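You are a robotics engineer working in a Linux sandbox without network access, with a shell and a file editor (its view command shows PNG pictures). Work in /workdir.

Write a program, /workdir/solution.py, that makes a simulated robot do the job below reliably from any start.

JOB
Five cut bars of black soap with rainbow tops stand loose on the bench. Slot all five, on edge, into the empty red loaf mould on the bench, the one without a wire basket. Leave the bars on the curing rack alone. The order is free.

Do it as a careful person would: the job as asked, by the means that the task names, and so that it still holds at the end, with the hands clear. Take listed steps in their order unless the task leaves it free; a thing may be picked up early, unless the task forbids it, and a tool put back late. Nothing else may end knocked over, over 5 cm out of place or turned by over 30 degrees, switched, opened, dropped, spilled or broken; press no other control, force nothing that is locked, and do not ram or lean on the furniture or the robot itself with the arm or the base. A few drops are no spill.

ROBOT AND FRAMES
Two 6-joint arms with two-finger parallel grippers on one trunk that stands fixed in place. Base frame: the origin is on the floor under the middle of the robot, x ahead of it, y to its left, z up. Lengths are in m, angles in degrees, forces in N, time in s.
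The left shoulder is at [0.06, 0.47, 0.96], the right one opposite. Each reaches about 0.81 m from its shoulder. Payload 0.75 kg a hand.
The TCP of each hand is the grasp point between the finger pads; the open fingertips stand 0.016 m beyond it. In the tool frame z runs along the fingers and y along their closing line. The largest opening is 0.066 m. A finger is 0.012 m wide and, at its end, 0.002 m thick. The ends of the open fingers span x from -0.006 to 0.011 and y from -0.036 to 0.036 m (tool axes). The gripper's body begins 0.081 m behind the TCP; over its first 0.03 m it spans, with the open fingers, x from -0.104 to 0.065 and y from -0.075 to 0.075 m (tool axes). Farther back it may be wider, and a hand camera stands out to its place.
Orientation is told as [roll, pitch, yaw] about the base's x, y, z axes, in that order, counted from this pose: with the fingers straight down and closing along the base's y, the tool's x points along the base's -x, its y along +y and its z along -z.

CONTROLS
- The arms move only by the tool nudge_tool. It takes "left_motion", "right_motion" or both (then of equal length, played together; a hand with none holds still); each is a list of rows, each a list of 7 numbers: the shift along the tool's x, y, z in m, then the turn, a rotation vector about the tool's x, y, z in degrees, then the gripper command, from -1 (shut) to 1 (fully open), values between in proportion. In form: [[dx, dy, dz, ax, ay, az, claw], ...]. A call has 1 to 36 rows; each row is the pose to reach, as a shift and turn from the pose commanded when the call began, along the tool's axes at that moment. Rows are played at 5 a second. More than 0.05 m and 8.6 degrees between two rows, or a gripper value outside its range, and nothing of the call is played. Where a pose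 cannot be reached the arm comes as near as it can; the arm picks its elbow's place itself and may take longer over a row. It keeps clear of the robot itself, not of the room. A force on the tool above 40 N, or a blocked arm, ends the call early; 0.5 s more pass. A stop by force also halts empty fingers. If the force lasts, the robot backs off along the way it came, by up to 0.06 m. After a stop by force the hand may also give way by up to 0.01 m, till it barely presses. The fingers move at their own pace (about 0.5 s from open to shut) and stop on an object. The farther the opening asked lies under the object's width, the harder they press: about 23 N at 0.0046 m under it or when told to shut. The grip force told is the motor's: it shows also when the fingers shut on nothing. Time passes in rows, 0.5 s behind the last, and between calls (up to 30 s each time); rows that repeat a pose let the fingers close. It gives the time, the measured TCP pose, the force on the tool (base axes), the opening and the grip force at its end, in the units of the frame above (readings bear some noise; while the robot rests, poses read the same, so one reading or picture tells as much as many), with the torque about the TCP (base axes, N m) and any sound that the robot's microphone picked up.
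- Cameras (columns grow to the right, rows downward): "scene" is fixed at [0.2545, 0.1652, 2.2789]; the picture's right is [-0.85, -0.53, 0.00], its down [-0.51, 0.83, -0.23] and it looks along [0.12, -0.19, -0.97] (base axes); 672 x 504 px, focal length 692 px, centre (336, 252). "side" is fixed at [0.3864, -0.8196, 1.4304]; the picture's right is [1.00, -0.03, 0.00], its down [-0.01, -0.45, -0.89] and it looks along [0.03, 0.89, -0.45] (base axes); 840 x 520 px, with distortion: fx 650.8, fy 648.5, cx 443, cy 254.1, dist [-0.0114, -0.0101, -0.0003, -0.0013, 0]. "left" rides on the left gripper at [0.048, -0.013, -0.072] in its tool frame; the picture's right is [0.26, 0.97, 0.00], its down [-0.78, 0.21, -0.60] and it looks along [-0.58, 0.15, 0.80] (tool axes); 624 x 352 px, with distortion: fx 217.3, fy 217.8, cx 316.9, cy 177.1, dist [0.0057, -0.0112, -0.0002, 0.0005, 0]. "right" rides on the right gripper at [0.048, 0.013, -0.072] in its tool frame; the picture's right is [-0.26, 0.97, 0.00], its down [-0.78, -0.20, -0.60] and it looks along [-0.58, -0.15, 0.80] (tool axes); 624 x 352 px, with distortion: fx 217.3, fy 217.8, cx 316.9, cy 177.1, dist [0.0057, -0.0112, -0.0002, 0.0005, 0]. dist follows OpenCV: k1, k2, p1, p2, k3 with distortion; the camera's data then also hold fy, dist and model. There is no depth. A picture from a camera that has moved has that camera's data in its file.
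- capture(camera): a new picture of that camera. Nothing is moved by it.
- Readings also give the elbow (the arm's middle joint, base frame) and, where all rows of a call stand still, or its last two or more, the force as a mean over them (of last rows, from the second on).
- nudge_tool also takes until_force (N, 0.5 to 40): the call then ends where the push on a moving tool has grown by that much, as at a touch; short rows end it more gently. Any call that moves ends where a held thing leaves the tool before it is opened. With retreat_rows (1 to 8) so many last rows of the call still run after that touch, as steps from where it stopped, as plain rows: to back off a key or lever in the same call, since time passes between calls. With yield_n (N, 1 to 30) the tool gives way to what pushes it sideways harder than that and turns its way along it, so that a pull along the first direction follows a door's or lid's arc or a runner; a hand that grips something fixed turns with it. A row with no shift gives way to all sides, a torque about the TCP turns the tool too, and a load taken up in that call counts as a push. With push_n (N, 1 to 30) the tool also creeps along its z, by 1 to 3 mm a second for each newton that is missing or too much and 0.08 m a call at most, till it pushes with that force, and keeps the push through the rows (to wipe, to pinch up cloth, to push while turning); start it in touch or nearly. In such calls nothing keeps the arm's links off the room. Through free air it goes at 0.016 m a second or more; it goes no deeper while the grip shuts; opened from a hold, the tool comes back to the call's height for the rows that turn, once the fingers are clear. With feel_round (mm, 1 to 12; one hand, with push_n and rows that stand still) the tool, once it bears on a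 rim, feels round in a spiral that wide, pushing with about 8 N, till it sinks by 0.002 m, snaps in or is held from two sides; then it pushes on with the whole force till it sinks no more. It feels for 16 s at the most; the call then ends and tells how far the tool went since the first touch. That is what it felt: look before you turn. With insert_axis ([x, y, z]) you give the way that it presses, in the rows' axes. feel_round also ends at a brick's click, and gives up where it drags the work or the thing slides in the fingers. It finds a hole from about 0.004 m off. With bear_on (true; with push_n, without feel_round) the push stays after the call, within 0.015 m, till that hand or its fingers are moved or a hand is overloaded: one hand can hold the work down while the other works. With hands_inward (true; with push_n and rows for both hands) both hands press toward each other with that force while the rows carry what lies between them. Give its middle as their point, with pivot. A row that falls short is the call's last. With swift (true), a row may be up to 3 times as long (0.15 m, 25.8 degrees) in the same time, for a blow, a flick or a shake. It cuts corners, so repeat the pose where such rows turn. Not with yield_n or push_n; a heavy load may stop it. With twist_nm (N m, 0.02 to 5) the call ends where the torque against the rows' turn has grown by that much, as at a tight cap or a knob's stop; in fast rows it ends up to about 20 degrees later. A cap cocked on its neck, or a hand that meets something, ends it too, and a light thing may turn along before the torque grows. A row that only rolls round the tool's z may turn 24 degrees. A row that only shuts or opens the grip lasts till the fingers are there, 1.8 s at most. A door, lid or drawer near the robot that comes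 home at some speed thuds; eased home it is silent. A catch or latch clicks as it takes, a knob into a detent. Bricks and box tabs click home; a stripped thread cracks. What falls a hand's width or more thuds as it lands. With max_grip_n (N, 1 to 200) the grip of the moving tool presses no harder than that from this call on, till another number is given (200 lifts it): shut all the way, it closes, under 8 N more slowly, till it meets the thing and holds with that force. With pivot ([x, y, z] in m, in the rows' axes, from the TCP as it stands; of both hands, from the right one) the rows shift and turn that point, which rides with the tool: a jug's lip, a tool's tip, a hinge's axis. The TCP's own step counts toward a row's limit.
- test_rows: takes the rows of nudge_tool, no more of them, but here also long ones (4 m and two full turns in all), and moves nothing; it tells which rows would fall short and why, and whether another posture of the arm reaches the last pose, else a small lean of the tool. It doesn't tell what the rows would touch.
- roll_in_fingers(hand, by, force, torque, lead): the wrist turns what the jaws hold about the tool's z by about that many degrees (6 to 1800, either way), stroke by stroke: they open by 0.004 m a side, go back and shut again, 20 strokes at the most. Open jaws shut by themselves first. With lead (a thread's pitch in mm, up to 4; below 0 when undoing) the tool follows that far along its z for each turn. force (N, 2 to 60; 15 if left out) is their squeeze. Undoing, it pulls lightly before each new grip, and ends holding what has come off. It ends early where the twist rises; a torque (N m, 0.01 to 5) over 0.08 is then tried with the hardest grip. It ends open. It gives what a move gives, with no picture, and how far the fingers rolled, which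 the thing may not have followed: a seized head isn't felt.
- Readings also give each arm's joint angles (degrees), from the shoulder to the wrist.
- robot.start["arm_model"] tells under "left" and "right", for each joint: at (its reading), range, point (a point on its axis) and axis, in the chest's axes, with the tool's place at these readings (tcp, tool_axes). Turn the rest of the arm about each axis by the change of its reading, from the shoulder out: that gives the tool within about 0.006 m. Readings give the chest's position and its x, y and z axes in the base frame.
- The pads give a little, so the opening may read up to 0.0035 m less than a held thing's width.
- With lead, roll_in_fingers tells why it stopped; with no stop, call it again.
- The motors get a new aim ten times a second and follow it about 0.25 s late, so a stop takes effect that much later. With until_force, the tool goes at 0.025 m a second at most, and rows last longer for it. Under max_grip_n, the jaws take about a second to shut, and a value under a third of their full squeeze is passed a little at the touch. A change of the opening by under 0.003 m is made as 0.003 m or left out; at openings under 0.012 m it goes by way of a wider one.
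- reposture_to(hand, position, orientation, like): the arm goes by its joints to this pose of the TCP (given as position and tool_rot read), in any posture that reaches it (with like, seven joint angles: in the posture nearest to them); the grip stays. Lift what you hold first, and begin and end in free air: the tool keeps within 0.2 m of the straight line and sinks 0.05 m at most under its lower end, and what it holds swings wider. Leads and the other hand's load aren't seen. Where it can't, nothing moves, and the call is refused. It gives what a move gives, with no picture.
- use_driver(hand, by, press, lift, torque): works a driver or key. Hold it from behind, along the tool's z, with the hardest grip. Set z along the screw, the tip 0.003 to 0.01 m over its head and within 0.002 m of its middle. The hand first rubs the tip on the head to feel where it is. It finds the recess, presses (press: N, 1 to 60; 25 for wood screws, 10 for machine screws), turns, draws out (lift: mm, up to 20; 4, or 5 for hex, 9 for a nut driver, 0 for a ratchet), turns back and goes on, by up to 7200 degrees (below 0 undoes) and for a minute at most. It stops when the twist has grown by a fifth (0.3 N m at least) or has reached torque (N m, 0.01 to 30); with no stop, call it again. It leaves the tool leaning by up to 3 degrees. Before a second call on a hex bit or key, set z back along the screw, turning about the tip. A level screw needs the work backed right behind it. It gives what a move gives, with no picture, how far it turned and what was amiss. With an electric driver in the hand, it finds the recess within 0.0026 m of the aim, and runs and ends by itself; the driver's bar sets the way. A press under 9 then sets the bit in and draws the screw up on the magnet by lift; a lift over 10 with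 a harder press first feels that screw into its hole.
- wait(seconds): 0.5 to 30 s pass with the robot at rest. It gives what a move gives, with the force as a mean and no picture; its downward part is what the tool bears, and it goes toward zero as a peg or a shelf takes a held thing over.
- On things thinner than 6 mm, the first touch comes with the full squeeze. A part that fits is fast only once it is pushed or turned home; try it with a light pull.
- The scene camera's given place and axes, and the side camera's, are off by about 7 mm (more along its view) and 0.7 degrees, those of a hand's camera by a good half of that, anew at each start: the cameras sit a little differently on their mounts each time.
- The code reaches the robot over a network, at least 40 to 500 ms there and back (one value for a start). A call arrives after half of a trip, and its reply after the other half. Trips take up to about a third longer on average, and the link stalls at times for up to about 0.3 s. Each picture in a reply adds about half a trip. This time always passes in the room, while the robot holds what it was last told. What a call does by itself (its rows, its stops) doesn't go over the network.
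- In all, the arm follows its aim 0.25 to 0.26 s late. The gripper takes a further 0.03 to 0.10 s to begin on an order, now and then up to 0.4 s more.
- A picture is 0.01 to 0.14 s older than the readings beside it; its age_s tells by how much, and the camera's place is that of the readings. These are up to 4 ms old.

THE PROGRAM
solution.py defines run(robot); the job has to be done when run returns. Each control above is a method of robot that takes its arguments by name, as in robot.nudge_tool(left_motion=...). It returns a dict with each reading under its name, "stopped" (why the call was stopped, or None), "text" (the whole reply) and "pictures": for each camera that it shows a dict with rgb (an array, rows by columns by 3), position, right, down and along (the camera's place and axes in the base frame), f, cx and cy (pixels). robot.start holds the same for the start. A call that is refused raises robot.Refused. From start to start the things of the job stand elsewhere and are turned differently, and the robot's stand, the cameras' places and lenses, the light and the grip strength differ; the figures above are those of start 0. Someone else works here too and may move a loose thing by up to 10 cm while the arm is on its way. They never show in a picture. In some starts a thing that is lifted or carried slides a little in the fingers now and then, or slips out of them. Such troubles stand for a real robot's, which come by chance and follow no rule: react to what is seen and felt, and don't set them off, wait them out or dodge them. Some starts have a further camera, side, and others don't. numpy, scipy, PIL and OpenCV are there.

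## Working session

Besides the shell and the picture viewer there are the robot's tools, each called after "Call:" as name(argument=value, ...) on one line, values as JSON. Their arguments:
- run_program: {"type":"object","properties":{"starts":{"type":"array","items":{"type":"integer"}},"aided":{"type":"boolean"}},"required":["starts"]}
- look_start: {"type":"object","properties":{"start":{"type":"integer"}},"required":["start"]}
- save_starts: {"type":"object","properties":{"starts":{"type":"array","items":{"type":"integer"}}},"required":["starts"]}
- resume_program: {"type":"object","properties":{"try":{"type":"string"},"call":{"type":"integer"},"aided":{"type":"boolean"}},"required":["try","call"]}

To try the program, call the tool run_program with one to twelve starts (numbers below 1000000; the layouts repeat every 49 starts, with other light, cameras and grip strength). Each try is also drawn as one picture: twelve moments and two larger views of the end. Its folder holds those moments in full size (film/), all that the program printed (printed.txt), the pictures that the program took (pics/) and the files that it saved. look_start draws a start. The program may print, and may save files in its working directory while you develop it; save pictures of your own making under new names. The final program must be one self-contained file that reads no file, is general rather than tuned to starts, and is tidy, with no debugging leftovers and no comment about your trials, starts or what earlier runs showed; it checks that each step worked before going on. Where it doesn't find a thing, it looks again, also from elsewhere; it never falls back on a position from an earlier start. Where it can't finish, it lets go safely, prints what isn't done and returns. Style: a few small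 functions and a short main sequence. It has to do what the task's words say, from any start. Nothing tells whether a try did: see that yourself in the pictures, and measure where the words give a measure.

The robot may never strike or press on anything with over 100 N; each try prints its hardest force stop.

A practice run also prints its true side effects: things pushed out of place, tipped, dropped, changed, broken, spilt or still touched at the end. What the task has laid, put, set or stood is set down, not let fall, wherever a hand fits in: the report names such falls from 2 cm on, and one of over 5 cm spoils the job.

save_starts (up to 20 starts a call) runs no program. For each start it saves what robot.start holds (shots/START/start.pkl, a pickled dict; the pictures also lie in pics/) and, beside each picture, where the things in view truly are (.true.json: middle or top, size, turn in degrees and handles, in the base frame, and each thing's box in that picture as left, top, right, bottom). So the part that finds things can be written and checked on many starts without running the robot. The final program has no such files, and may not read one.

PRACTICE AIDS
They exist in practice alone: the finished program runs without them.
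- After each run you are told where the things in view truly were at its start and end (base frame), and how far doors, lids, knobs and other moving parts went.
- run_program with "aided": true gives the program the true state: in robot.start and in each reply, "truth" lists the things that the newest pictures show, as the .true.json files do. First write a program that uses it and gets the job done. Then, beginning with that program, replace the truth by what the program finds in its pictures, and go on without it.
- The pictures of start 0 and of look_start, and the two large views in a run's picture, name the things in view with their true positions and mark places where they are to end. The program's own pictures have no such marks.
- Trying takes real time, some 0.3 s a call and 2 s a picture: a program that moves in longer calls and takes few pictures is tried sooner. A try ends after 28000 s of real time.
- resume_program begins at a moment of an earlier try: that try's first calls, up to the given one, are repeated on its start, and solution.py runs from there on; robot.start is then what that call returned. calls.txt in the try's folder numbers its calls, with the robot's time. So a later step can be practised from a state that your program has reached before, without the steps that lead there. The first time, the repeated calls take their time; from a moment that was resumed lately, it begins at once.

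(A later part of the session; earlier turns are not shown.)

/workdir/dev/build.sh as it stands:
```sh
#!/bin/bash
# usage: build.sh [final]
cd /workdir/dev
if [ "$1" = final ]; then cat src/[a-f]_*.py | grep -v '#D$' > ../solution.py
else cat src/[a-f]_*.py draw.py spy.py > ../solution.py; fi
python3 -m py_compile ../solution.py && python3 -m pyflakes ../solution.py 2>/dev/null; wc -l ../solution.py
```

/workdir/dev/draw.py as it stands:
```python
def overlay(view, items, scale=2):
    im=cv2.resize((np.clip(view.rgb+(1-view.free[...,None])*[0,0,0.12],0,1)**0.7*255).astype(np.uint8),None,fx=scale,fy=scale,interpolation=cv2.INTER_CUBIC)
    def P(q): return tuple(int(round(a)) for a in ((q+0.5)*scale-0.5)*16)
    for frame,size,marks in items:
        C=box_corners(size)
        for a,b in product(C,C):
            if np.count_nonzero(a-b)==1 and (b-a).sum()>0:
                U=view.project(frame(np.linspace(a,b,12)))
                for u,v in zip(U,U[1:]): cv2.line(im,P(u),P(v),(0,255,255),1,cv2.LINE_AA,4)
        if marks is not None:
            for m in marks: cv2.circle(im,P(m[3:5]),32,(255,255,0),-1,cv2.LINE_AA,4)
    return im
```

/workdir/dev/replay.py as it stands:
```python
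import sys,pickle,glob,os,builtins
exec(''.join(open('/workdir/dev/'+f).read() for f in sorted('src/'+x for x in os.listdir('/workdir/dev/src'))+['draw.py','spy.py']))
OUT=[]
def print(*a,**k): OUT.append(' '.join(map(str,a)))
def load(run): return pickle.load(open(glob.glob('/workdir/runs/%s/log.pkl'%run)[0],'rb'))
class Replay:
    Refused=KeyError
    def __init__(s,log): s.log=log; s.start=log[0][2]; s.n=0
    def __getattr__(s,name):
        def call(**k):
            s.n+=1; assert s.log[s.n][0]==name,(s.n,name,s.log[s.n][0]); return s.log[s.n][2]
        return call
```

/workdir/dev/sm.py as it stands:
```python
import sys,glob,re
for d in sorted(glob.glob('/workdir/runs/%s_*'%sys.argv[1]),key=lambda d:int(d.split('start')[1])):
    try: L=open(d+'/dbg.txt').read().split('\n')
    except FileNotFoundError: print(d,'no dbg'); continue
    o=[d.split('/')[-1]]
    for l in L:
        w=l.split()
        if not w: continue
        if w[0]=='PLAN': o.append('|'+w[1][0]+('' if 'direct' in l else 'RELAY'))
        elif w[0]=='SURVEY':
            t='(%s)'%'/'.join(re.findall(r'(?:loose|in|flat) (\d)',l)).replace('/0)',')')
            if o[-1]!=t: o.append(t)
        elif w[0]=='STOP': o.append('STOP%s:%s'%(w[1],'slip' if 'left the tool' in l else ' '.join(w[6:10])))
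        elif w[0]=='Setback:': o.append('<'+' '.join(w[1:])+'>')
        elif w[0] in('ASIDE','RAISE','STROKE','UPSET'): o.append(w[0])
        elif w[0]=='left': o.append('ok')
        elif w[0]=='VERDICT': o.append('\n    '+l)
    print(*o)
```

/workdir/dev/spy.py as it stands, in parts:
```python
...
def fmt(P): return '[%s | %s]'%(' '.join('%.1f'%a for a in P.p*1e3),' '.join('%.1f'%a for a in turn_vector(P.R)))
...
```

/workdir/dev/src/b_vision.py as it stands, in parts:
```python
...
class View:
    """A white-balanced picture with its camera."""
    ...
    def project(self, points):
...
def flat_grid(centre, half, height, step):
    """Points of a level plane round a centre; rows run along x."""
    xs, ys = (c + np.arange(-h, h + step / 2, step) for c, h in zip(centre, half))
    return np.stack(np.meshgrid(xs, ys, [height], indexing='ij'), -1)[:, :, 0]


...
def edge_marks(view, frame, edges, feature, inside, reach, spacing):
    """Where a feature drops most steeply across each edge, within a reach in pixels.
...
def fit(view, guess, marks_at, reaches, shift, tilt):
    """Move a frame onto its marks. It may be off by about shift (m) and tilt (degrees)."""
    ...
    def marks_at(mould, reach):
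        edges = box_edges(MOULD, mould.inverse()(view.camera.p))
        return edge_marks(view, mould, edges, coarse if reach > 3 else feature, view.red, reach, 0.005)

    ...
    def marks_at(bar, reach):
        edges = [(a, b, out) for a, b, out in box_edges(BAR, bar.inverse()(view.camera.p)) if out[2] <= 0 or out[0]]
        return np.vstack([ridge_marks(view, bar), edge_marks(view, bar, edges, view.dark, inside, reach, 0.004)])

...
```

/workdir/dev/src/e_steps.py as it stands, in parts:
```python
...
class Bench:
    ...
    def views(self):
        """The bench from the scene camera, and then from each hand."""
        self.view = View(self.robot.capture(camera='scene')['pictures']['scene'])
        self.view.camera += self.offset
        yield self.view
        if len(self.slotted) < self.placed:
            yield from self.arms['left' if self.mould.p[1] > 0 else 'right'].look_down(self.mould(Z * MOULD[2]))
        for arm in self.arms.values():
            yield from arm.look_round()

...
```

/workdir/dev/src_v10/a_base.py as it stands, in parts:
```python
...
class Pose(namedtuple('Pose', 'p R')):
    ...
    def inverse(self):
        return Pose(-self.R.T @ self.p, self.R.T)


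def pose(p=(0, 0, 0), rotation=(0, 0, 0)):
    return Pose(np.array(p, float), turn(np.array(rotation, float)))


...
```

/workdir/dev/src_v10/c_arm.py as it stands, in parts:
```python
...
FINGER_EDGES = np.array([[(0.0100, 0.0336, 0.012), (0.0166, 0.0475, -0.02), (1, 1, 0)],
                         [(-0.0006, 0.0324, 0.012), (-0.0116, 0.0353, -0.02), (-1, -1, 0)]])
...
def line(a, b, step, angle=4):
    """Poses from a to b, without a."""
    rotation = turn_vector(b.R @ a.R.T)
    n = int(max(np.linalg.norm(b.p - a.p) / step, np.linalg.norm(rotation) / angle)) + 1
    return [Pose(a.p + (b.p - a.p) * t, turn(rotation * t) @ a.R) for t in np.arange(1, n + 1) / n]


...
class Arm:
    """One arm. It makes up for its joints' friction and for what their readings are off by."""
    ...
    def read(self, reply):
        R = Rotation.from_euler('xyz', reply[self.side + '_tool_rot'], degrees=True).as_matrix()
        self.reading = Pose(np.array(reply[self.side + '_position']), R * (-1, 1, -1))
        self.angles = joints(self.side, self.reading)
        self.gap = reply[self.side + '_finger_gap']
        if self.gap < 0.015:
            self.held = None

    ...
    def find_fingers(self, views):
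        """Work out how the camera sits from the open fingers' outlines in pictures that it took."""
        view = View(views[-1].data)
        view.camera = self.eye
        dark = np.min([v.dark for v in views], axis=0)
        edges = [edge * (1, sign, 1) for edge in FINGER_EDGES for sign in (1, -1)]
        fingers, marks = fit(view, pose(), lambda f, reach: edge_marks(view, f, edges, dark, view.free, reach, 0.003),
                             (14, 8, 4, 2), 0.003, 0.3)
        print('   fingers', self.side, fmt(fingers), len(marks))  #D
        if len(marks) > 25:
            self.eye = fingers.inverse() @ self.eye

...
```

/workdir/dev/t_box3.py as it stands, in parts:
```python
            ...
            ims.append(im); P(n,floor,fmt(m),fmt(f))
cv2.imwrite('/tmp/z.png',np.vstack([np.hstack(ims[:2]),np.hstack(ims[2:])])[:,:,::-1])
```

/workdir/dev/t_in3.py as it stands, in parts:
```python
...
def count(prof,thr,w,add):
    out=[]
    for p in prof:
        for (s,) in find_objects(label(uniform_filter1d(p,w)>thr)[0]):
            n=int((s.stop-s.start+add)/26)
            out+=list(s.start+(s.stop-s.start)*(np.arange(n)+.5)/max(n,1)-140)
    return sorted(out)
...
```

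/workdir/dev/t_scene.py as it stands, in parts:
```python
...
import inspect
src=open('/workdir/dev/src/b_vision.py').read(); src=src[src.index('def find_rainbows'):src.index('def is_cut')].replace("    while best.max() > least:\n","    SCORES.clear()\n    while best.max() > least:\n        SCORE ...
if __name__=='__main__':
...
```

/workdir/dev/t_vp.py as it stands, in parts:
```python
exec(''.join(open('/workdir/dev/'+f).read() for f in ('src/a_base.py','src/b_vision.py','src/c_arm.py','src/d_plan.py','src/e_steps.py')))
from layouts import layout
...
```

```bash
cd /workdir; python3 dev/sm.py 048 | cut -c1-700; grep -n "" runs/048_start153/dbg.txt | tail -50 | cut -c1-220
```

```text
048_start153 (5/0/0) |l ok (4/1/0) |l ok (3/2/0) |r STOP101:slip <the bar has slipped out> (2/2/1) |r ok (1/3/0) |r ok (0/4/0) 
    VERDICT OUT[0.194, -0.291, 0.872]/90 in-26/0/0 in-64/0/0 in10/0/0 in46/0/0 mould moved [0. 0.] 1.0
048_start158 (5/0/0) |l ok (4/1/0) |l ok (3/2/0) |r ok (2/3/0) |r ok (1/4/0) |r ok (0/5/0) 
    VERDICT in-45/0/0 in-94/0/0 in2/0/0 in47/0/0 in94/0/0 mould moved [0. 1.] 0.0
048_start177 (5/0/0) |r ok (4/1/0) |r ok (3/2/0) |r ok (2/3/0) |l ok (1/4/0) |l ok (0/5/0) 
    VERDICT in-46/0/0 in-9/0/0 in-95/0/0 in25/0/0 in64/0/0 mould moved [ 1. -4.] -1.0
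048_start178 (5/0/0) |r ok (4/1/0) |r ok (3/2/0) |l ok (2/3/0) |r ok (1/4/0) |l ok (0/5/0) 
    VERDICT in-31/0/0 in-62/0/0 in46/0/0 in9/0/0 in97/0/0 mould moved [1. 0.] 0.0
048_start179 (5/0/0) |l ok (4/1/0) |l ok (3/2/0) |r ok (2/3/0) |r ok (1/4/0) |r ok (0/5/0) 
    VERDICT in-46/0/0 in-97/0/0 in0/0/0 in47/0/0 in92/0/0 mould moved [-2.  1.] 1.0
048_start180 (5/0/0) |r ok (4/1/0) |r <the bar has caught on the rim> <the bar has caught on the rim> <the slot is out of reach with this grip> ASIDE (4/1/0) |r ok (3/2/0) |l ok (2/3/0) |l ok (1/4/0) |r ok (0/5/0) 
    VERDICT in-35/0/0 in-70/0/0 in2/0/0 in46/0/0 in95/0/0 mould moved [ 0. -3.] 358.0
048_start182 (5/0/0) |r ok (4/1/0) |r ok (3/2/0) |r ok (2/3/0) |l ok (1/4/0) |l ok (0/5/0) 
    VERDICT in-23/0/0 in-64/0/0 in11/0/0 in44/0/0 in94/0/0 mould moved [ 0. -2.] -1.0
048_start184 (5/0/0) |l STOP47:slip <the bar has slipped out> (5/0/0) |l ok (4/1/0) |l ok (3/2/0) |r ok (2/3/0) |r ok (1/4/0) |r ok (0/5/0) 
    VERDICT in-47/0/0 in-93/0/0 in3/0/0 in45/0/0 in95/0/0 mould moved [1. 2.] 2.0
048_start186 (5/0/0) |l ok (4/1/0) |l ok (3/2/0) |r ok (2/3/0) |r ok (1/4/0) |r ok (0/5/0) 
    VERDICT in-2/0/0 in-47/0/0 in-93/0/0 in46/0/0 in95/0/0 mould moved [1. 2.] 1.0
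048_start187 (5/0/0) |l ok (4/1/0) |l ok (3/2/0) |r ok (2/3/0) |r ok (1/4/0) |r ok (0/5/0) 
    VERDICT in-47/0/0 in-8/0/0 in-94/0/0 in23/0/0 in63/0/0 mould moved [ 0. -1.] 1.0
048_start189 (5/0/0) |l STOP45:slip <the bar has slipped out> (5/0/0) |r ok (4/1/0) |r ok (3/2/0) |r ok (2/3/0) |l <the bar is not where it was> (2/3/0) |l ok (0/4/1) RAISE (1/4/0) |l ok (0/5/0) 
    VERDICT in-23/0/0 in-49/0/0 in12/0/0 in45/0/0 in97/0/0 mould moved [1. 1.] 0.0
048_start192 (5/0/0) |r STOP57:(right hand): the force <the bar does not go down to the floor> <the bar has caught on the rim> ok (4/1/0) |r ok (3/2/0) |r ok (2/3/0) |l ok (1/4/0) |l ok (0/5/0) 
    VERDICT in-11/0/0 in-44/0/0 in-97/0/0 in23/0/0 in60/0/0 mould moved [14. -3.] -2.0
56:     ends 20 18 play 0.3 est [0.3 -16.0 67.3 | 2.3 1.6 0.1] true along 16 across 1 z 70 tilt 13 yaw -1 M [0.407, 0.028, 0.947] 178.0
57:      track [ 0.1 -0.5 -0.5] 0.07 gap 0.0253
58:     ends 88 87 play 1.2 est [-0.6 -1.0 1.1 | 0.3 0.4 0.4] true along 17 across 0 z 2 tilt 14 yaw 0 M [0.407, 0.028, 0.947] 178.0
59:   left
60:SURVEY call 90 loose 3 in 2 flat 0 at [27 65]
61: PLAN right bar [ 0.31  -0.258] grip [-16.0 0.0 68.0 | 0.0 39.0 0.0] gap 0.055 slot [-1.1e-02 -1.1e-02  1.4e+01  3.6e-02] direct
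62:   hover [2.2 0.2 2.6 | 0.0 0.0 1.0]
63:   near [0.1 0.5 0.4 | 0.0 0.0 0.0] tool [-0.5 0.7 1.0 | 0.3 0.3 0.1]
64:   down [-0.9  0.2  0.5]
65:   take [1.2 -0.2 0.2 | -0.0 -0.1 0.4] gap 0.0253 y -0.1
66:   STOP 101 stopped in row 5 (right hand): the held thing left the tool; the commanded pose is now the measured one
67:   TEXT 101 stopped in row 5 (right hand): the held thing left the tool; the commanded pose is now the measured one
68:Setback: the bar has slipped out
69:SURVEY call 122 loose 2 in 2 flat 1 at [27 65]
70: PLAN right bar [ 0.3   -0.144] grip [-16.0 0.0 68.0 | 0.0 39.0 0.0] gap 0.055 slot [-1.1e-02 -1.1e-02  1.4e+01  3.6e-02] direct
71:   hover [0.3 -0.4 2.2 | 0.0 0.0 1.3]
72:   near [0.7 0.1 0.7 | 0.0 0.0 0.2] tool [-0.7 -0.2 -0.1 | 0.0 -0.1 0.3]
73:   down [ 0.  -0.1  0.4]
74:   take [0.3 0.1 0.7 | -0.0 -0.3 0.4] gap 0.0253 y 0.1
75:      track [-0.3 -0.1  0.7] 0.12 gap 0.0253
76:   high [-1.6 0.9 -0.3 | -0.2 -0.0 0.5] 75/58
77:      track [ 0.3 -0.1  0.4] 0.16 gap 0.0253
78:   low [-0.1 -0.6 0.4 | -0.2 0.3 0.6] 62/41
79:      track [-0.6  0.5  1.7] 0.13 gap 0.0253
80:     ends 6 -11 play 2.2 est [-0.4 22.0 88.8 | -1.7 11.1 -2.1] true along -19 across 7 z 91 tilt 17 yaw 0 M [0.407, 0.027, 0.948] 178.0
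81:      track [-0.1 -0.2  1.6] 0.1 gap 0.0253
82:     ends 20 17 play 1.2 est [-0.6 17.6 67.6 | -1.9 1.7 -0.3] true along -18 across 1 z 70 tilt 13 yaw 0 M [0.407, 0.027, 0.947] 178.0
83:      track [ 0.4 -0.4 -1. ] 0.09 gap 0.0253
84:     ends 86 86 play 1.8 est [-1.3 1.6 2.4 | 0.2 -0.2 -0.0] true along -20 across -1 z 2 tilt 15 yaw 0 M [0.407, 0.027, 0.947] 178.0
85:   left
86:SURVEY call 168 loose 1 in 3 flat 0 at [-9 27 65]
87: PLAN right bar [ 0.389 -0.119] grip [-12.5 0.0 60.0 | 0.0 32.0 0.0] gap 0.055 slot [-0.047 -0.047 14.     0.036] direct
88:   hover [-2.7 0.1 2.6 | 0.0 0.0 0.6]
89:   near [-0.7 0.4 0.6 | 0.0 0.0 -0.1] tool [-0.2 -0.8 -1.4 | -0.0 0.2 -0.2]
90:   down [ 0.1  0.4 -0.7]
91:   take [-0.1 -0.7 1.2 | -0.2 -0.2 -0.2] gap 0.0253 y -0.5
92:      track [-0.9  0.7  3.5] 0.08 gap 0.0253
93:   high [-0.7 0.4 -0.1 | -0.1 -0.1 0.4] 47/44
94:      track [-0.2  0.4 -0.6] 0.1 gap 0.0253
95:   low [-0.1 0.3 0.3 | -0.1 0.4 0.6] 69/42
96:      track [ 0.  -0.1  2.1] 0.08 gap 0.0253
97:     ends 6 -12 play 2.2 est [-0.4 21.5 88.7 | -2.1 11.4 -2.0] true along -54 across 7 z 91 tilt 17 yaw 1 M [0.407, 0.027, 0.947] 178.0
98:      track [-0.  -0.3  1.8] 0.06 gap 0.0253
99:     ends 20 17 play 1.6 est [-1.1 17.1 68.1 | -2.1 1.8 -0.1] true along -54 across 0 z 69 tilt 13 yaw 0 M [0.407, 0.027, 0.947] 178.0
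100:      track [-0.2 -0.1 -1.8] 0.08 gap 0.0253
101:     ends 85 87 play 0.6 est [0.0 1.2 2.6 | 0.1 -1.3 -0.3] true along -55 across 0 z 2 tilt 14 yaw 0 M [0.407, 0.027, 0.947] 178.0
102:   left
103:SURVEY call 214 loose 0 in 4 flat 0 at [-45 -10  27  65]
104:Not done: 1 of the bars not seen on edge in the mould.
105:VERDICT OUT[0.194, -0.291, 0.872]/90 in-26/0/0 in-64/0/0 in10/0/0 in46/0/0 mould moved [0. 0.] 1.0
```

View /workdir/runs/048_start153/film.png

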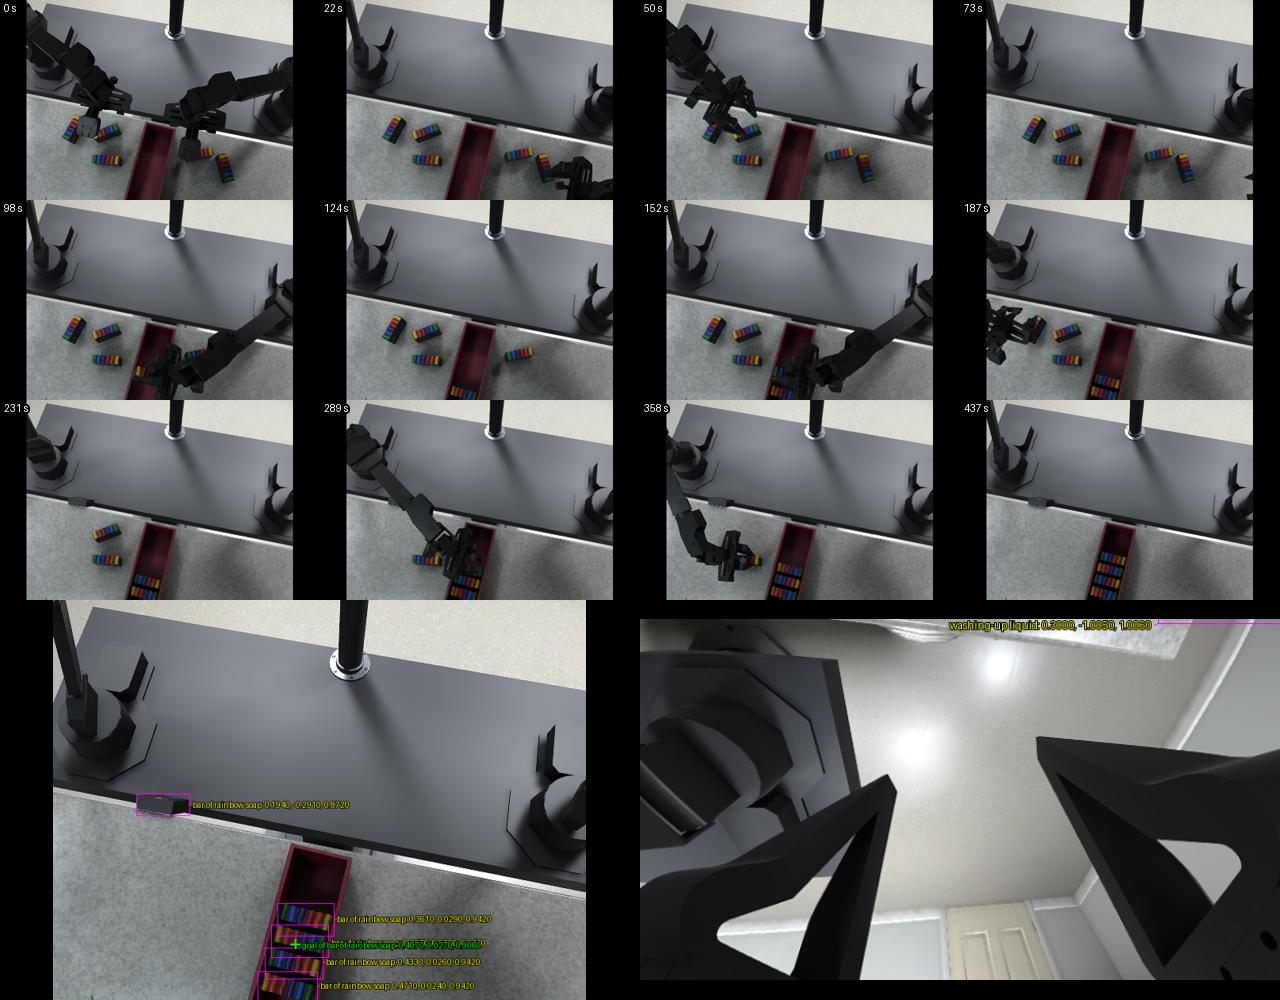

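```bash
cd /workdir; cat dev/t_slips.py; cat > /tmp/t.py <<'E'
exec(open('/workdir/dev/replay.py').read())
P=builtins.print
L=load('048_start153')
for i in range(95,104):
    n,k,r=L[i]; P(i,n,len(k.get('right_motion',[])),r.get('clock'),r.get('right_position'),r.get('right_tool_rot'),r.get('stopped'),[(t['centre'],t['tilt']) for t in r.get('truth',[]) if t['name'].startswith('bar') and t['centre'][1]<-0.2])
P(np.round(L[101][1]['right_motion'],3)); P(np.round(L[100][1]['right_motion'],3))
E
python3 /tmp/t.py
```

```text
import pickle,glob,numpy as np,sys
seen=set()
for f in sorted(glob.glob('/workdir/runs/*/log.pkl')):
    try: L=pickle.load(open(f,'rb'))
    except Exception: continue
    for i,(n,k,r) in enumerate(L):
        if r.get('stopped') and 'left the tool' in r['stopped']:
            side='left' if 'left hand' in r['stopped'] else 'right'
            p=np.array(r[side+'_position'])
            after=None
            for n2,k2,r2 in L[i+1:]:
                if n2=='capture' and k2['camera']=='scene' and 'truth' in r2: after=r2['truth']; break
            m=[t for t in (after or []) if t['name']=='empty loaf mould']
            B=[t for t in (after or []) if t['name']=='bar of rainbow soap']
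            b=min(B,key=lambda t:np.linalg.norm(np.array(t['centre'])[:2]-p[:2])) if B else None
            odd=[(t['centre'],t['tilt']) for t in B if t['tilt']>3]
            print(f.split('/')[3],i,side,np.round(p,3),'n',len(B),'nearest',b and (b['centre'],b['tilt']),'odd',odd,'M',m and m[0]['centre'][:2])
95 nudge_tool 3 188.6 [0.2985, -0.256, 1.0115] [2.0, 40.1, -10.8] None [([0.314, -0.259, 0.936], 0)]
96 capture 0 None None None None [([0.314, -0.259, 0.936], 0)]
97 nudge_tool 5 190.6 [0.2978, -0.2561, 0.9731] [2.1, 39.7, -11.1] None [([0.314, -0.259, 0.936], 0)]
98 nudge_tool 3 192.1 [0.2979, -0.2564, 0.9729] [2.3, 39.8, -10.9] None [([0.314, -0.26, 0.936], 0)]
99 capture 0 None None None None [([0.314, -0.26, 0.936], 0)]
100 nudge_tool 2 193.5 [0.2983, -0.2568, 0.9919] [2.1, 40.2, -10.9] None [([0.314, -0.26, 0.955], 0)]
101 nudge_tool 7 195.7 [0.2981, -0.2575, 1.0677] [2.3, 40.4, -10.7] stopped in row 5 (right hand): the held thing left the tool; the commanded pose is now the measured one [([0.194, -0.291, 0.872], 90)]
102 reposture_to 0 196.6 [0.2984, -0.2576, 1.0666] [2.1, 40.5, -10.9] None [([0.194, -0.291, 0.872], 90)]
103 nudge_tool 0 197.6 [0.2983, -0.2577, 1.0664] [2.0, 40.5, -10.9] None [([0.194, -0.291, 0.872], 90)]
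[[ 0.009  0.    -0.011  0.205  0.384  0.014 -1.   ]
 [ 0.018  0.001 -0.022  0.237  0.388 -0.049 -1.   ]
 [ 0.028  0.001 -0.033  0.273  0.39  -0.111 -1.   ]
 [ 0.037  0.001 -0.045  0.313  0.39  -0.173 -1.   ]
 [ 0.05   0.002 -0.059  0.37   0.386 -0.255 -1.   ]
 [ 0.062  0.002 -0.074  0.434  0.378 -0.334 -1.   ]
 [ 0.062  0.002 -0.074  0.434  0.378 -0.334 -1.   ]]
[[ 0.022  0.002 -0.026 -1.235 -1.449 -0.915 -1.   ]
 [ 0.022  0.002 -0.026 -1.235 -1.449 -0.915 -1.   ]]
```

```bash
cd /workdir; sed -n 28,75p runs/048_start192/dbg.txt | cut -c1-230; echo; grep -n "" runs/048_start180/dbg.txt | sed -n 42,80p | cut -c1-230
```

```text
   hover [-4.3 -1.7 0.9 | 0.0 0.0 1.2]
   near [-0.9 -0.4 -0.3 | 0.0 0.0 -0.0] tool [-2.5 1.4 -0.9 | -0.0 0.1 0.1]
   down [1.4 0.7 0.6]
   take [-2.1 -6.3 0.2 | 0.0 -0.0 0.5] gap 0.0257 y -6.3
      track [-0.3  0.3  0.2] 0.07 gap 0.0254
   high [-3.1 1.5 -2.1 | 0.0 -0.5 0.9] 56/48
      track [ 0.1  0.  -0.1] 0.08 gap 0.0254
   low [0.9 3.0 -0.7 | 0.1 -0.2 0.5] 46/37
      track [-0.1 -0.3  0.1] 0.08 gap 0.0254
     ends 4 -11 play -1.0 est [2.6 23.2 89.3 | -1.7 9.1 -2.3] true along 18 across 8 z 93 tilt 17 yaw 0 M [0.417, -0.024, 0.948] -7.0
      track [-0.3 -0.1  0.7] 0.08 gap 0.0254
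     ends 18 16 play -3.0 est [3.6 17.0 69.4 | -2.1 0.8 -0.2] true along 17 across 2 z 71 tilt 13 yaw 0 M [0.417, -0.024, 0.947] -7.0
      track [-0.4 -0.7 -2.4] 0.08 gap 0.0254
     ends 69 66 play 4.7 est [-3.9 39.0 12.3 | 1.3 1.6 -1.4] true along 40 across 0 z 21 tilt 14 yaw 0 M [0.426, -0.021, 0.949] -7.0
      track [ 0.5  0.4 -3.6] 0.09 gap 0.0254
     ends 66 64 play 6.1 est [-4.8 40.8 14.7 | 1.5 0.7 -3.4] true along 41 across 0 z 25 tilt 14 yaw -2 M [0.426, -0.021, 0.949] -7.0
   STOP 57 stopped in row 6 (right hand): the force on the tool passed its limit at 49 N (the readings are from after the stop); the commanded pose is now the measured one
   TEXT 57 stopped in row 6 (right hand): the force on the tool passed its limit at 49 N (the readings are from after the stop); the commanded pose is now the measured one
      track [-0.2  0.2  0.2] 0.1 gap 0.0254
     ends 66 60 play 5.6 est [-4.0 42.2 16.8 | 2.4 2.8 -3.9] true along 42 across 2 z 27 tilt 15 yaw -2 M [0.425, -0.022, 0.95] -7.0
Setback: the bar does not go down to the floor
      track [-0.2  0.5 -0.6] 0.08 gap 0.0254
   high [8.1 6.8 -2.8 | -0.1 -0.7 0.5] 74/58
      track [ 0.1 -0.   0.1] 0.09 gap 0.0254
   low [1.2 2.7 -0.6 | 0.1 -0.0 0.8] 48/40
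      track [-0.1 -0.1  0.8] 0.11 gap 0.0254
     ends 6 -10 play 0.1 est [1.6 22.0 88.0 | -1.8 9.8 -2.2] true along 17 across 7 z 91 tilt 15 yaw 1 M [0.429, -0.023, 0.948] -8.0
      track [-1.3 -1.3  4.8] 0.1 gap 0.0254
     ends 15 7 play 0.6 est [0.1 21.3 75.1 | -1.7 5.4 -0.3] true along 19 across -1 z 77 tilt 13 yaw 2 M [0.429, -0.023, 0.943] -8.0
      track [-3.7 -6.6  9.8] 0.13 gap 0.0254
     ends 21 5 play 1.5 est [-0.2 19.2 73.1 | -1.6 10.3 -0.5] true along 17 across 1 z 74 tilt 16 yaw 3 M [0.429, -0.023, 0.943] -8.0
Setback: the bar has caught on the rim
      track [-2.3 -5.3  7.7] 0.12 gap 0.0254
   high [8.5 2.1 -1.0 | -0.1 -0.3 0.1] 60/38
      track [-0.2  0.2 -0.2] 0.13 gap 0.0254
   low [0.2 0.8 -0.1 | 0.1 -0.0 0.0] 57/31
      track [ 0.1 -0.1  0.1] 0.12 gap 0.0254
     ends 6 -8 play -1.3 est [2.8 21.6 86.5 | -1.8 9.1 -1.7] true along 17 across 7 z 90 tilt 15 yaw 0 M [0.429, -0.024, 0.948] -8.0
      track [-0.2 -0.4  1.8] 0.12 gap 0.0254
     ends 15 12 play -4.1 est [4.7 19.2 72.4 | -1.9 1.6 -0.4] true along 17 across 3 z 74 tilt 11 yaw 0 M [0.43, -0.025, 0.947] -8.0
      track [-1.1  1.3 -4.6] 0.1 gap 0.0254
     ends 84 90 play -6.7 est [7.3 38.4 -7.5 | 0.4 -3.8 -0.1] true along 51 across 0 z 2 tilt 13 yaw 0 M [0.431, -0.025, 0.947] -9.0
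   left
SURVEY call 107 loose 4 in 1 flat 0 at [61]
 PLAN right bar [ 0.405 -0.131] grip [-12.5 0.0 60.0 | 0.0 32.0 0.0] gap 0.042 slot [ 0.025  0.025 14.     0.036] direct
   hover [1.0 -16.8 0.3 | 0.0 0.0 0.0]
   near [-0.9 0.2 1.3 | 0.0 0.0 -0.4] tool [1.3 0.2 -0.8 | 0.4 0.0 -0.2]
   down [0.5 0.3 2.4]

42:   left
43:SURVEY call 64 loose 4 in 1 flat 0 at [76]
44: PLAN right bar [ 0.347 -0.281] grip [-9.0 0.0 60.0 | 0.0 25.0 0.0] gap 0.055 slot [ 0.035  0.035 10.     0.041] direct
45:   hover [-1.1 1.2 2.2 | 0.0 0.0 -1.8]
46:   near [0.0 0.1 0.5 | 0.0 0.0 -0.1] tool [1.2 0.5 0.4 | -0.0 0.0 0.0]
47:   down [-1.3 -1.   0.1]
48:   take [0.8 -0.7 0.4 | 0.0 -0.0 -0.0] gap 0.0254 y -0.7
49:      track [-0.3  0.5 -0.1] 0.1 gap 0.0254
50:   high [-1.4 -0.0 -0.9 | -0.3 0.1 0.2] 73/39
51:      track [ 0.   0.2 -0.1] 0.1 gap 0.0254
52:   low [-0.2 -0.3 0.4 | -0.1 0.1 0.0] 44/36
53:      track [-0.2  0.   2.8] 0.1 gap 0.0257
54:     ends 9 -9 play 2.4 est [-0.5 14.6 88.5 | 2.1 11.7 -1.8] true along 26 across 7 z 88 tilt 17 yaw 0 M [0.386, -0.044, 0.948] -179.0
55:      track [-3.2 -0.3 11.3] 0.11 gap 0.0257
56:     ends 23 5 play 8.5 est [-7.0 15.5 73.6 | 2.6 11.9 -0.1] true along 29 across 3 z 74 tilt 18 yaw 3 M [0.386, -0.043, 0.945] -179.0
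57:Setback: the bar has caught on the rim
58:      track [-2.1 -5.7  7.9] 0.17 gap 0.0254
59:   high [-1.5 -2.4 -0.8 | -0.1 0.0 -1.3] 61/38
60:      track [-0.   0.1  0. ] 0.18 gap 0.0254
61:   low [-0.8 -0.1 -0.1 | 0.0 0.0 -0.0] 53/32
62:      track [ 0.  -0.   0.1] 0.18 gap 0.0257
63:     ends 10 -5 play 3.2 est [-1.9 13.0 85.9 | 1.8 9.3 -0.9] true along 26 across 6 z 84 tilt 15 yaw 1 M [0.385, -0.047, 0.948] 179.0
64:      track [ 1.1 -8.4 23.1] 0.4 gap 0.0257
65:     ends 24 -9 play 23.8 est [-19.8 13.5 80.7 | 2.1 22.9 0.3] true along 28 across 3 z 70 tilt 25 yaw 5 M [0.386, -0.047, 0.946] 179.0
66:Setback: the bar has caught on the rim
67:Setback: the slot is out of reach with this grip
68:      track [ 3.3 -4.7  6.4] 0.54 gap 0.0257
69:   spare cost 0.1
70:   ASIDE [420.6 -300.0 900.0 | -0.0 0.0 90.0]
71:SURVEY call 114 loose 4 in 1 flat 0 at [72]
72: PLAN right bar [ 0.423 -0.292] grip [-9.0 0.0 60.0 | 0.0 25.0 0.0] gap 0.055 slot [ 0.035  0.035 10.     0.041] direct
73:   hover [2.9 0.9 1.7 | 0.0 0.0 0.1]
74:   near [-0.3 -0.3 0.4 | 0.0 0.0 -0.0] tool [0.4 1.8 0.7 | 0.0 -0.0 -0.1]
75:   down [0.3 0.1 0.7]
76:   take [-0.2 -0.2 -0.5 | 0.3 -0.0 -0.1] gap 0.0254 y -0.6
77:      track [-0.4  0.2 -0.3] 0.17 gap 0.0254
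78:   high [-0.8 0.1 -0.7 | -0.4 0.0 0.4] 71/39
79:      track [ 0.1  0.1 -0.2] 0.13 gap 0.0254
80:   low [-0.4 -0.4 0.0 | -0.1 0.0 -0.1] 45/36
```

```bash
cd /workdir; sed -n 1,28p runs/048_start192/dbg.txt | cut -c1-200; grep -h "take" runs/04[4-8]*/dbg.txt | awk '{print $NF}' | sort -n | awk '{a[NR]=$1} END{print NR; for(i=1;i<=8;i++) printf "%s ",a[i]; print ""; for(i=NR-7;i<=NR;i++) printf "%s ",a[i]; print ""}'; grep "take" runs/048_start192/dbg.txt; ls runs/048_start192 | head -40
```

```text
SURVEY call 8 loose 5 in 0 flat 0 at []
   fingers left [-2.6 1.1 2.0 | 0.0 0.1 -0.0] 46
   fingers right [-4.0 1.9 -1.4 | 0.0 -0.0 -0.0] 10
SURVEY call 27 loose 5 in 0 flat 0 at []
   cal 0 162 [-23.6 10.0 4.6 | -1.3 1.9 2.5]
   cal 0 148 [-24.0 10.0 -1.1 | -1.6 1.4 2.8]
   cal 0 195 [-23.7 12.3 -5.2 | -2.0 1.6 2.3]
   cal 1 206 [-13.5 -4.0 -11.3 | 0.1 0.3 -1.2]
   cal 1 190 [-19.6 1.3 -17.7 | 0.4 0.6 -0.4]
   cal 1 182 [-27.4 4.3 -14.9 | 1.0 0.9 0.4]
   errors [[-0.9, 0.3, -0.4, 1.1, -0.0, 1.9], [0.8, -0.0, -1.1, -0.1, -0.5, -0.7]] mould [ 0.413 -0.029] -7.0 rms [0.2 0.5 0.6 1.2 1.5 1.9]
   cal 0 162 [-0.5 0.7 -0.5 | -0.1 0.0 -0.1]
   cal 0 148 [0.4 -0.1 -0.6 | -0.1 -0.3 0.1]
   cal 0 195 [-0.2 0.2 -0.4 | -0.4 0.2 -0.3]
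   cal 1 206 [2.6 -1.1 -1.7 | 0.7 -0.1 -0.2]
   cal 1 190 [1.5 2.6 -4.6 | 1.0 -0.7 0.3]
   cal 1 182 [-2.6 2.1 -6.6 | 1.1 -0.8 0.8]
   errors [[-0.8, 0.3, -0.4, 1.1, -0.0, 1.9], [0.7, -0.1, -1.0, 0.0, -0.6, -0.6]] mould [ 0.413 -0.028] -7.0 rms [0.2 0.4 0.5 1.1 1.4 1.7]
   cal 0 162 [-0.6 0.4 -0.4 | -0.1 0.0 -0.0]
   cal 0 148 [0.4 -0.2 -0.6 | -0.1 -0.3 0.2]
   cal 0 195 [-0.1 0.2 -0.3 | -0.4 0.2 -0.2]
   cal 1 206 [2.2 -1.0 -1.5 | 0.8 -0.0 -0.3]
   cal 1 190 [1.4 2.9 -3.9 | 1.2 -0.7 0.2]
   cal 1 182 [-2.1 2.4 -5.6 | 1.3 -0.8 0.6]
   errors [[-0.8, 0.3, -0.4, 1.1, -0.0, 2.0], [0.8, -0.1, -1.0, 0.0, -0.6, -0.5]] mould [ 0.413 -0.028] -7.0 rms [0.2 0.4 0.5 1.1 1.4 1.7]
SURVEY call 30 loose 5 in 0 flat 0 at []
 PLAN right bar [ 0.3   -0.178] grip [-12.5 0.0 60.0 | 0.0 32.0 0.0] gap 0.055 slot [ 0.025  0.061 14.     0.036] direct
   hover [-4.3 -1.7 0.9 | 0.0 0.0 1.2]
295
-7.0 -6.9 -6.3 -4.0 -3.5 -2.6 -2.4 -2.1 
1.8 1.9 2.0 2.3 2.4 2.7 2.7 3.1 
   take [-2.1 -6.3 0.2 | 0.0 -0.0 0.5] gap 0.0257 y -6.3
   take [-0.2 -7.0 -2.1 | -0.0 -0.3 0.6] gap 0.0254 y -7.0
   take [-0.4 -6.6 -0.8 | 0.2 -0.1 0.2] gap 0.0254 y -6.9
   take [-0.5 0.3 1.0 | 0.2 -0.0 -0.4] gap 0.0254 y 0.1
   take [1.1 0.3 -0.4 | 0.0 -0.1 -0.4] gap 0.0254 y 0.3
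calls.txt
dbg.txt
film
film.png
log.pkl
pics
printed.txt
solution.py
v001_scene.jpg
v002_scene.jpg
v003_cal.jpg
v004_cal.jpg
v005_cal.jpg
v006_cal.jpg
v007_cal.jpg
v008_cal.jpg
v009_cal.jpg
v010_cal.jpg
v011_cal.jpg
v012_cal.jpg
v013_cal.jpg
v014_cal.jpg
v015_cal.jpg
v016_cal.jpg
v017_cal.jpg
v018_cal.jpg
v019_cal.jpg
v020_cal.jpg
v021_scene.jpg
v022_hover.jpg
v023_near.jpg
v024_take.jpg
v025_high.jpg
v026_low.jpg
v027_high.jpg
v028_low.jpg
v029_high.jpg
v030_low.jpg
v031_scene.jpg
v032_hover.jpg
```

```bash
cd /workdir; grep -h "fingers" runs/04[4-8]*/dbg.txt | grep -v Setback | awk '{print $NF}' | sort -n | tr '\n' ' '; cat > dev/t_fg.py <<'E'
exec(open('/workdir/dev/replay.py').read())
P=builtins.print
L=load('048_start192'); side='right'
views=[View(r['pictures'][side]) for n,k,r in L if n=='capture' and k['camera']==side][:3]
a=Arm(Replay(L),'left') ; r=Replay(L); r.n=1; a=Arm(r,side)
view=View(views[-1].data); view.camera=a.eye
dark=np.min([v.dark for v in views],axis=0)
edges=[edge*(1,sign,1) for edge in FINGER_EDGES for sign in (1,-1)]
ims=[v.rgb for v in views]+[np.dstack([-dark]*3)]
ims=[np.ascontiguousarray((np.clip(i,0,1)**0.6*255).astype(np.uint8)) for i in ims]
for e in edges:
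    p=view.project(e[:2]).astype(int); cv2.line(ims[3],tuple(p[0]),tuple(p[1]),(255,0,0),1)
cv2.imwrite('/tmp/z.png',np.vstack([np.hstack(ims[:2]),np.hstack(ims[2:])])[:,:,::-1])
for reaches in ((14,8,4,2),(24,14,8,4,2)):
    f,m=fit(view,pose(),lambda f,reach:edge_marks(view,f,edges,dark,view.free,reach,0.003),reaches,0.003,0.3); P(fmt(f),len(m))
E
python3 dev/t_fg.py
```

```text
10 25 25 26 29 29 35 41 42 42 43 43 43 43 43 44 44 44 44 45 45 45 45 45 45 45 45 45 46 46 46 46 46 46 46 46 46 47 47 47 47 47 47 47 47 47 47 47 47 47 47 47 47 47 47 47 47 47 48 48 48 48 48 48 48 48 48 48 48 48 48 48 48 48 48 48 48 48 48 48 48 48 48 48 48 48 48 48 48 48 48 48 48 48 48 48 48 48 48 48 48 48 48 48 [-4.0 1.9 -1.4 | 0.0 -0.0 -0.0] 10
[-10.4 -6.2 2.9 | 0.0 0.0 -0.0] 43
```

View /tmp/z.png

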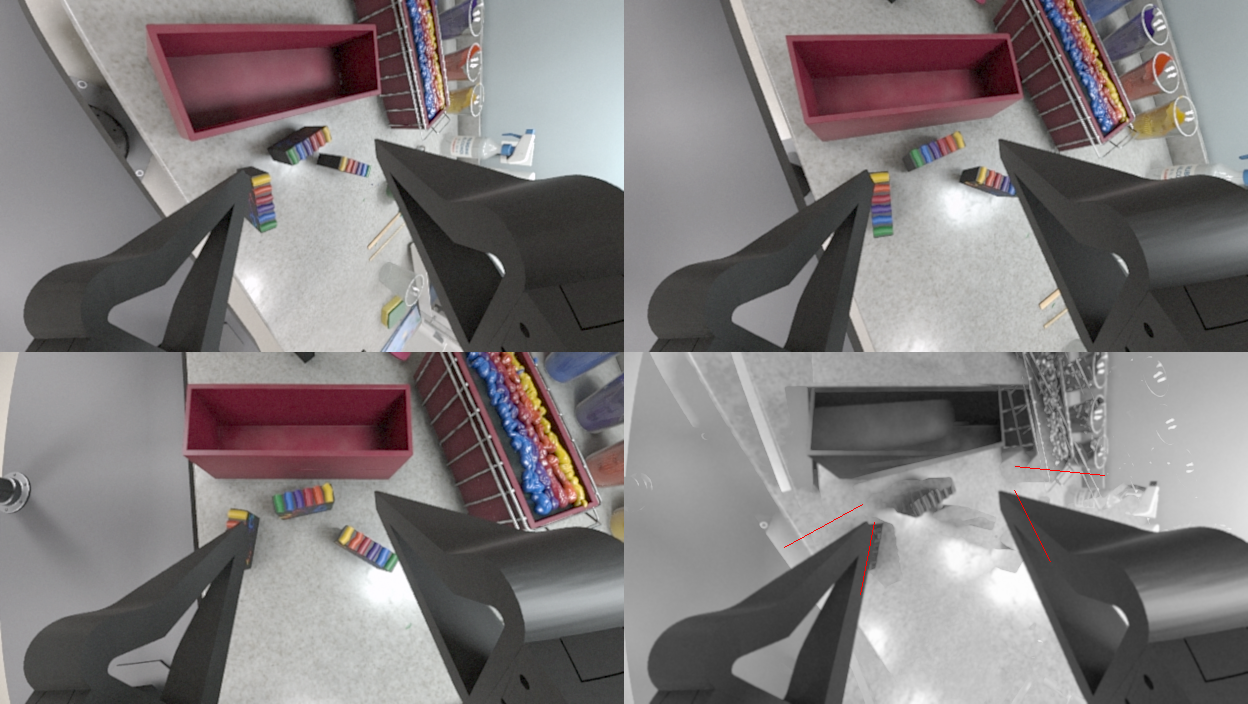

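```bash
cd /workdir; cat > dev/t_fg2.py <<'E'
exec(open('/workdir/dev/replay.py').read())
P=builtins.print
import time
edges=[edge*(1,sign,1) for edge in FINGER_EDGES for sign in (1,-1)]
R=[]
for f in sorted(glob.glob('/workdir/runs/04[2-8]*/log.pkl')):
    run=f.split('/')[3]
    try: L=load(run)
    except Exception: continue
    for side in ('left','right'):
        views=[View(r['pictures'][side]) for n,k,r in L[:40] if n=='capture' and k['camera']==side][:3]
        if len(views)<3: continue
        a=Arm.__new__(Arm); a.side=side; a.read(L[0][2]); eye=a.reading.inverse()@View(L[0][2]['pictures'][side]).camera
        view=View(views[-1].data); view.camera=eye
        dark=np.min([v.dark for v in views],axis=0)
        g=lambda s,reaches,sh=0.003: fit(view,pose(s),lambda f,reach:edge_marks(view,f,edges,dark,view.free,reach,0.003),reaches,sh,0.3)
        A=g(0*X,(14,8,4,2)); B=g(0*X,(28,14,8,4,2),0.004)
        C=max((g(s,(14,8,4,2)) for s in flat_grid((0,0),(0.008,0.008),0,0.008).reshape(-1,3)),key=lambda f:len(f[1]))
        D=g(C[0].p,(4,2))
        R.append((run,side,A,B,C,D))
        if max(np.linalg.norm(x[0].p-C[0].p) for x in (A,B))>0.001 or len(C[1])<40: P(run,side,*[(np.round(x[0].p*1e3,1).tolist(),len(x[1])) for x in (A,B,C,D)])
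P(len(R),np.std([r[4][0].p for r in R],0),np.mean([r[4][0].p for r in R],0))
E
time python3 dev/t_fg2.py
```

```text
044_start105 left ([4.6, 1.6, -3.3], 29) ([6.0, 1.9, 3.8], 47) ([6.0, 1.9, 3.8], 47) ([6.0, 1.9, 3.8], 47)
045_start107 left ([1.2, -1.8, 3.5], 25) ([4.8, -5.4, -4.9], 33) ([5.0, -5.2, -4.3], 40) ([5.0, -5.2, -4.5], 40)
045_start116 left ([2.3, -1.8, 3.6], 26) ([6.5, -5.7, -6.1], 46) ([6.4, -5.7, -6.1], 46) ([6.5, -5.7, -6.1], 46)
047_start169 left ([6.9, -1.1, -10.7], 29) ([8.2, -1.0, -4.2], 47) ([8.2, -1.0, -4.2], 47) ([8.2, -1.0, -4.3], 47)
048_start179 left ([0.6, -3.4, 1.3], 35) ([0.6, -3.4, 1.3], 35) ([0.6, -3.4, 1.1], 35) ([0.6, -3.4, 1.2], 35)
048_start189 right ([1.9, -1.8, 7.4], 25) ([7.3, 4.0, -6.0], 47) ([7.3, 4.1, -6.0], 47) ([7.3, 4.0, -6.0], 47)
048_start192 right ([-4.0, 1.9, -1.4], 10) ([-10.4, -6.2, 3.0], 43) ([-10.4, -6.2, 3.0], 43) ([-10.5, -6.2, 3.1], 43)
116 [0.00313505 0.00302887 0.00371809] [-9.55548408e-05 -4.33060088e-04  5.71985686e-04]
real	2m20.404s
user	2m12.166s
sys	0m2.573s
```

```bash
cd /workdir; python3 - <<'E'
def sub(f,a,b):
    p='dev/src/'+f; s=open(p).read(); assert s.count(a)==1,(f,a,s.count(a)); open(p,'w').write(s.replace(a,b))
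sub('c_arm.py','''        view = View(views[-1].data)
        view.camera = self.eye
        dark = np.min([v.dark for v in views], axis=0)
        edges = [edge * (1, sign, 1) for edge in FINGER_EDGES for sign in (1, -1)]
        fingers, marks = fit(view, pose(), lambda f, reach: edge_marks(view, f, edges, dark, view.free, reach, 0.003),
                             (14, 8, 4, 2), 0.003, 0.3)
''','''        def marks_at(fingers, reach):
            return edge_marks(view, fingers, edges, dark, view.free, reach, 0.003)

        view = View(views[-1].data)
        view.camera = self.eye
        dark = np.min([v.dark for v in views], axis=0)
        edges = [edge * (1, sign, 1) for edge in FINGER_EDGES for sign in (1, -1)]
        guesses = [pose(shift) for shift in product((0, -0.008, 0.008), (0, -0.008, 0.008), [0])]
        fingers, marks = max((fit(view, guess, marks_at, (14, 8, 4, 2), 0.003, 0.3) for guess in guesses), key=lambda f: len(f[1]))
''')
E
dev/build.sh; grep -n "" runs/048_start180/dbg.txt | sed -n 1,4p;  grep -n "" runs/048_start180/dbg.txt | sed -n 25,43p | cut -c1-200; grep -c "caught on the rim\|landed on\|jammed" runs/04[4-8]*/dbg.txt | grep -v ":0"
```

```text
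1359 ../solution.py
1:SURVEY call 7 loose 5 in 0 flat 0 at []
2:   fingers left [2.0 -2.4 -1.0 | -0.1 -0.1 0.1] 46
3:   fingers right [-1.5 0.4 -4.7 | -0.0 -0.0 0.1] 48
4:SURVEY call 26 loose 5 in 0 flat 0 at []
25:   errors [[-1.6, 0.0, -0.1, 2.3, -1.3, -3.1], [0.6, 0.4, -0.2, -1.7, 1.6, 1.2]] mould [ 0.382 -0.046] 0.4 rms [0.3 0.4 0.6 0.3 0.9 0.7]
26:SURVEY call 29 loose 5 in 0 flat 0 at []
27: PLAN right bar [ 0.253 -0.181] grip [-12.5 0.0 60.0 | 0.0 32.0 0.0] gap 0.055 slot [ 0.076  0.076 10.     0.041] direct
28:   hover [0.3 -0.3 -2.3 | 0.0 0.0 -0.3]
29:   near [-0.3 -0.4 1.5 | 0.0 0.0 -0.2] tool [-0.2 0.1 1.3 | 0.3 -0.4 0.0]
30:   down [ 0.5  0.3 -0.4]
31:   take [-0.7 -0.0 3.0 | 0.1 -0.2 0.1] gap 0.0254 y -0.2
32:      track [-0.4  0.4  0.1] 0.1 gap 0.0254
33:   high [-1.5 0.4 -0.7 | -0.1 -0.0 0.3] 70/59
34:      track [0.1 0.1 0.4] 0.14 gap 0.0254
35:   low [-0.5 -0.0 0.4 | 0.0 0.1 -0.0] 46/34
36:      track [-0.5  0.1  2.8] 0.12 gap 0.0257
37:     ends 8 -11 play 2.8 est [-0.9 14.8 89.8 | 2.2 12.0 -1.7] true along 65 across 8 z 92 tilt 18 yaw 0 M [0.386, -0.044, 0.947] -179.0
38:      track [-0.2 -0.1  2.3] 0.1 gap 0.0254
39:     ends 20 16 play 2.3 est [-1.7 12.8 70.2 | 2.1 2.5 -0.1] true along 67 across 1 z 73 tilt 13 yaw 0 M [0.386, -0.044, 0.947] -179.0
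40:      track [-0.2 -0.4 -1.6] 0.11 gap 0.0257
41:     ends 89 90 play 0.4 est [0.1 1.0 -0.5 | 0.0 -1.0 -0.1] true along 68 across 1 z 1 tilt 9 yaw 0 M [0.386, -0.044, 0.947] -179.0
42:   left
43:SURVEY call 64 loose 4 in 1 flat 0 at [76]
runs/045_start114/dbg.txt:1
runs/045_start116/dbg.txt:1
runs/047_start151/dbg.txt:1
runs/047_start169/dbg.txt:1
runs/047_start171/dbg.txt:1
runs/048_start180/dbg.txt:2
runs/048_start192/dbg.txt:1
```

```bash
cd /workdir; cp -r dev/src dev/src_v11; dev/build.sh final; python3 dev/unused.py; grep -n "print\|open(\|truth\|DBG\|shot(\|#D\|global" solution.py; awk 'length>130' solution.py; python3 -c "import solution"; tail -45 solution.py
```

```text
1255 ../solution.py
unused def run
undefined set()
lines >135: []
368:def imprint(view, bar):
483:        self.claw, self.held, self.imprint, self.origin = 1.0, None, None, None
638:        self.held, self.imprint = self.pose.inverse() @ bar, imprint(view, bar)
649:            return 1 - imprint(view, tool @ slid(x)) @ self.imprint
1203:        print('Setback:', why)
1255:    print(f'Not done: {missing} of the bars not seen on edge in the mould.' if missing else 'All five bars are on edge in the mould.')
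    wedge = [(x, gap / 2 + y, z) for xs, ys, z in (((-0.002, 0.011), (0, 0.003), 0.016), ((-0.029, 0.025), (0.007, 0.030), -0.047))
        fingers, marks = max((fit(view, guess, marks_at, (14, 8, 4, 2), 0.003, 0.3) for guess in guesses), key=lambda f: len(f[1]))
        slots = [Slot(min(p, farthest), min(p, farthest + spacing), lean, spacing) for p in spacing * np.arange(3, -1, -1) - 0.047]
        boxes = [box for box in boxes if all(apart(box[0], known) > 0.025 for known in [bench.mould, *bench.bars, *bench.slotted])]
        return min(clearance([place.p], boxes), place.p[0] - bench.front) - (not is_bare(bench.view, place, (0.04, 0.04), bench.front))
    print(f'Not done: {missing} of the bars not seen on edge in the mould.' if missing else 'All five bars are on edge in the mould.')
    arm, bench.mould = bench.arms[grip.side], row.mould
    misses = sum(apart(bar, tool) < 0.04 for tool in bench.failed)
    room = clearance(bar(np.outer((0.5, -0.5), Y * BAR)), [(row.mould + Z * -0.01, MOULD)])
    if bench.nudges < 2 and room < (0.025 if misses else 0.008):
        return make_room(bench, bar)
    expect(misses < 4, 'the fingers find no room round the bar')
    slot = row.slots[0]
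    before = min([row.mould.inverse()(b.p)[0] for b in bench.slotted], default=1)
    slot = slot._replace(entry=np.clip(before - slot.spacing + 0.003, 0.0018 * slot.lean - 0.107, slot.entry))
    pick(bench, arm, bar, grip)
    for _ in range(3 if straight else 0):
        if arm.held and attempt(insert, bench, arm, slot):
            bench.slots, bench.placed, bench.relays = row.slots[1:] or row.slots, bench.placed + 1, 0
            return
    bench.mishaps[arm.side] += 2 * straight
    bench.relays += not straight
    set_aside(bench, arm, slot)


def clear_and_look(bench):
    for arm in bench.arms.values():
        if arm.held:
            set_aside(bench, arm, (bench.slots or rows(bench.mould)[0].slots)[0])
        arm.park()
    bench.survey()


def steps_left(bench):
    """What there is to do, the most promising first."""
    if bench.front is None:
        return [calibrate]
    rescues = [partial(stand_up if abs(bar.R[2, 1]) > 0.5 else lay_flat, bar=bar) for bar in bench.fallen]
    return [slot_next, *rescues] if bench.bars else rescues


def run(robot):
    bench, setbacks = Bench(robot, {side: Arm(robot, side) for side in SHOULDER}), 0
    for rounds_left in reversed(range(32)):
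        if attempt(clear_and_look, bench):
            steps = steps_left(bench)
            if not steps or not rounds_left or setbacks >= 8:
                break
            setbacks = 0 if attempt(steps[setbacks // 2 % len(steps)], bench) else setbacks + 1
    missing = max(COUNT - len(bench.slotted), len(bench.bars + bench.fallen))
    print(f'Not done: {missing} of the bars not seen on edge in the mould.' if missing else 'All five bars are on edge in the mould.')
```

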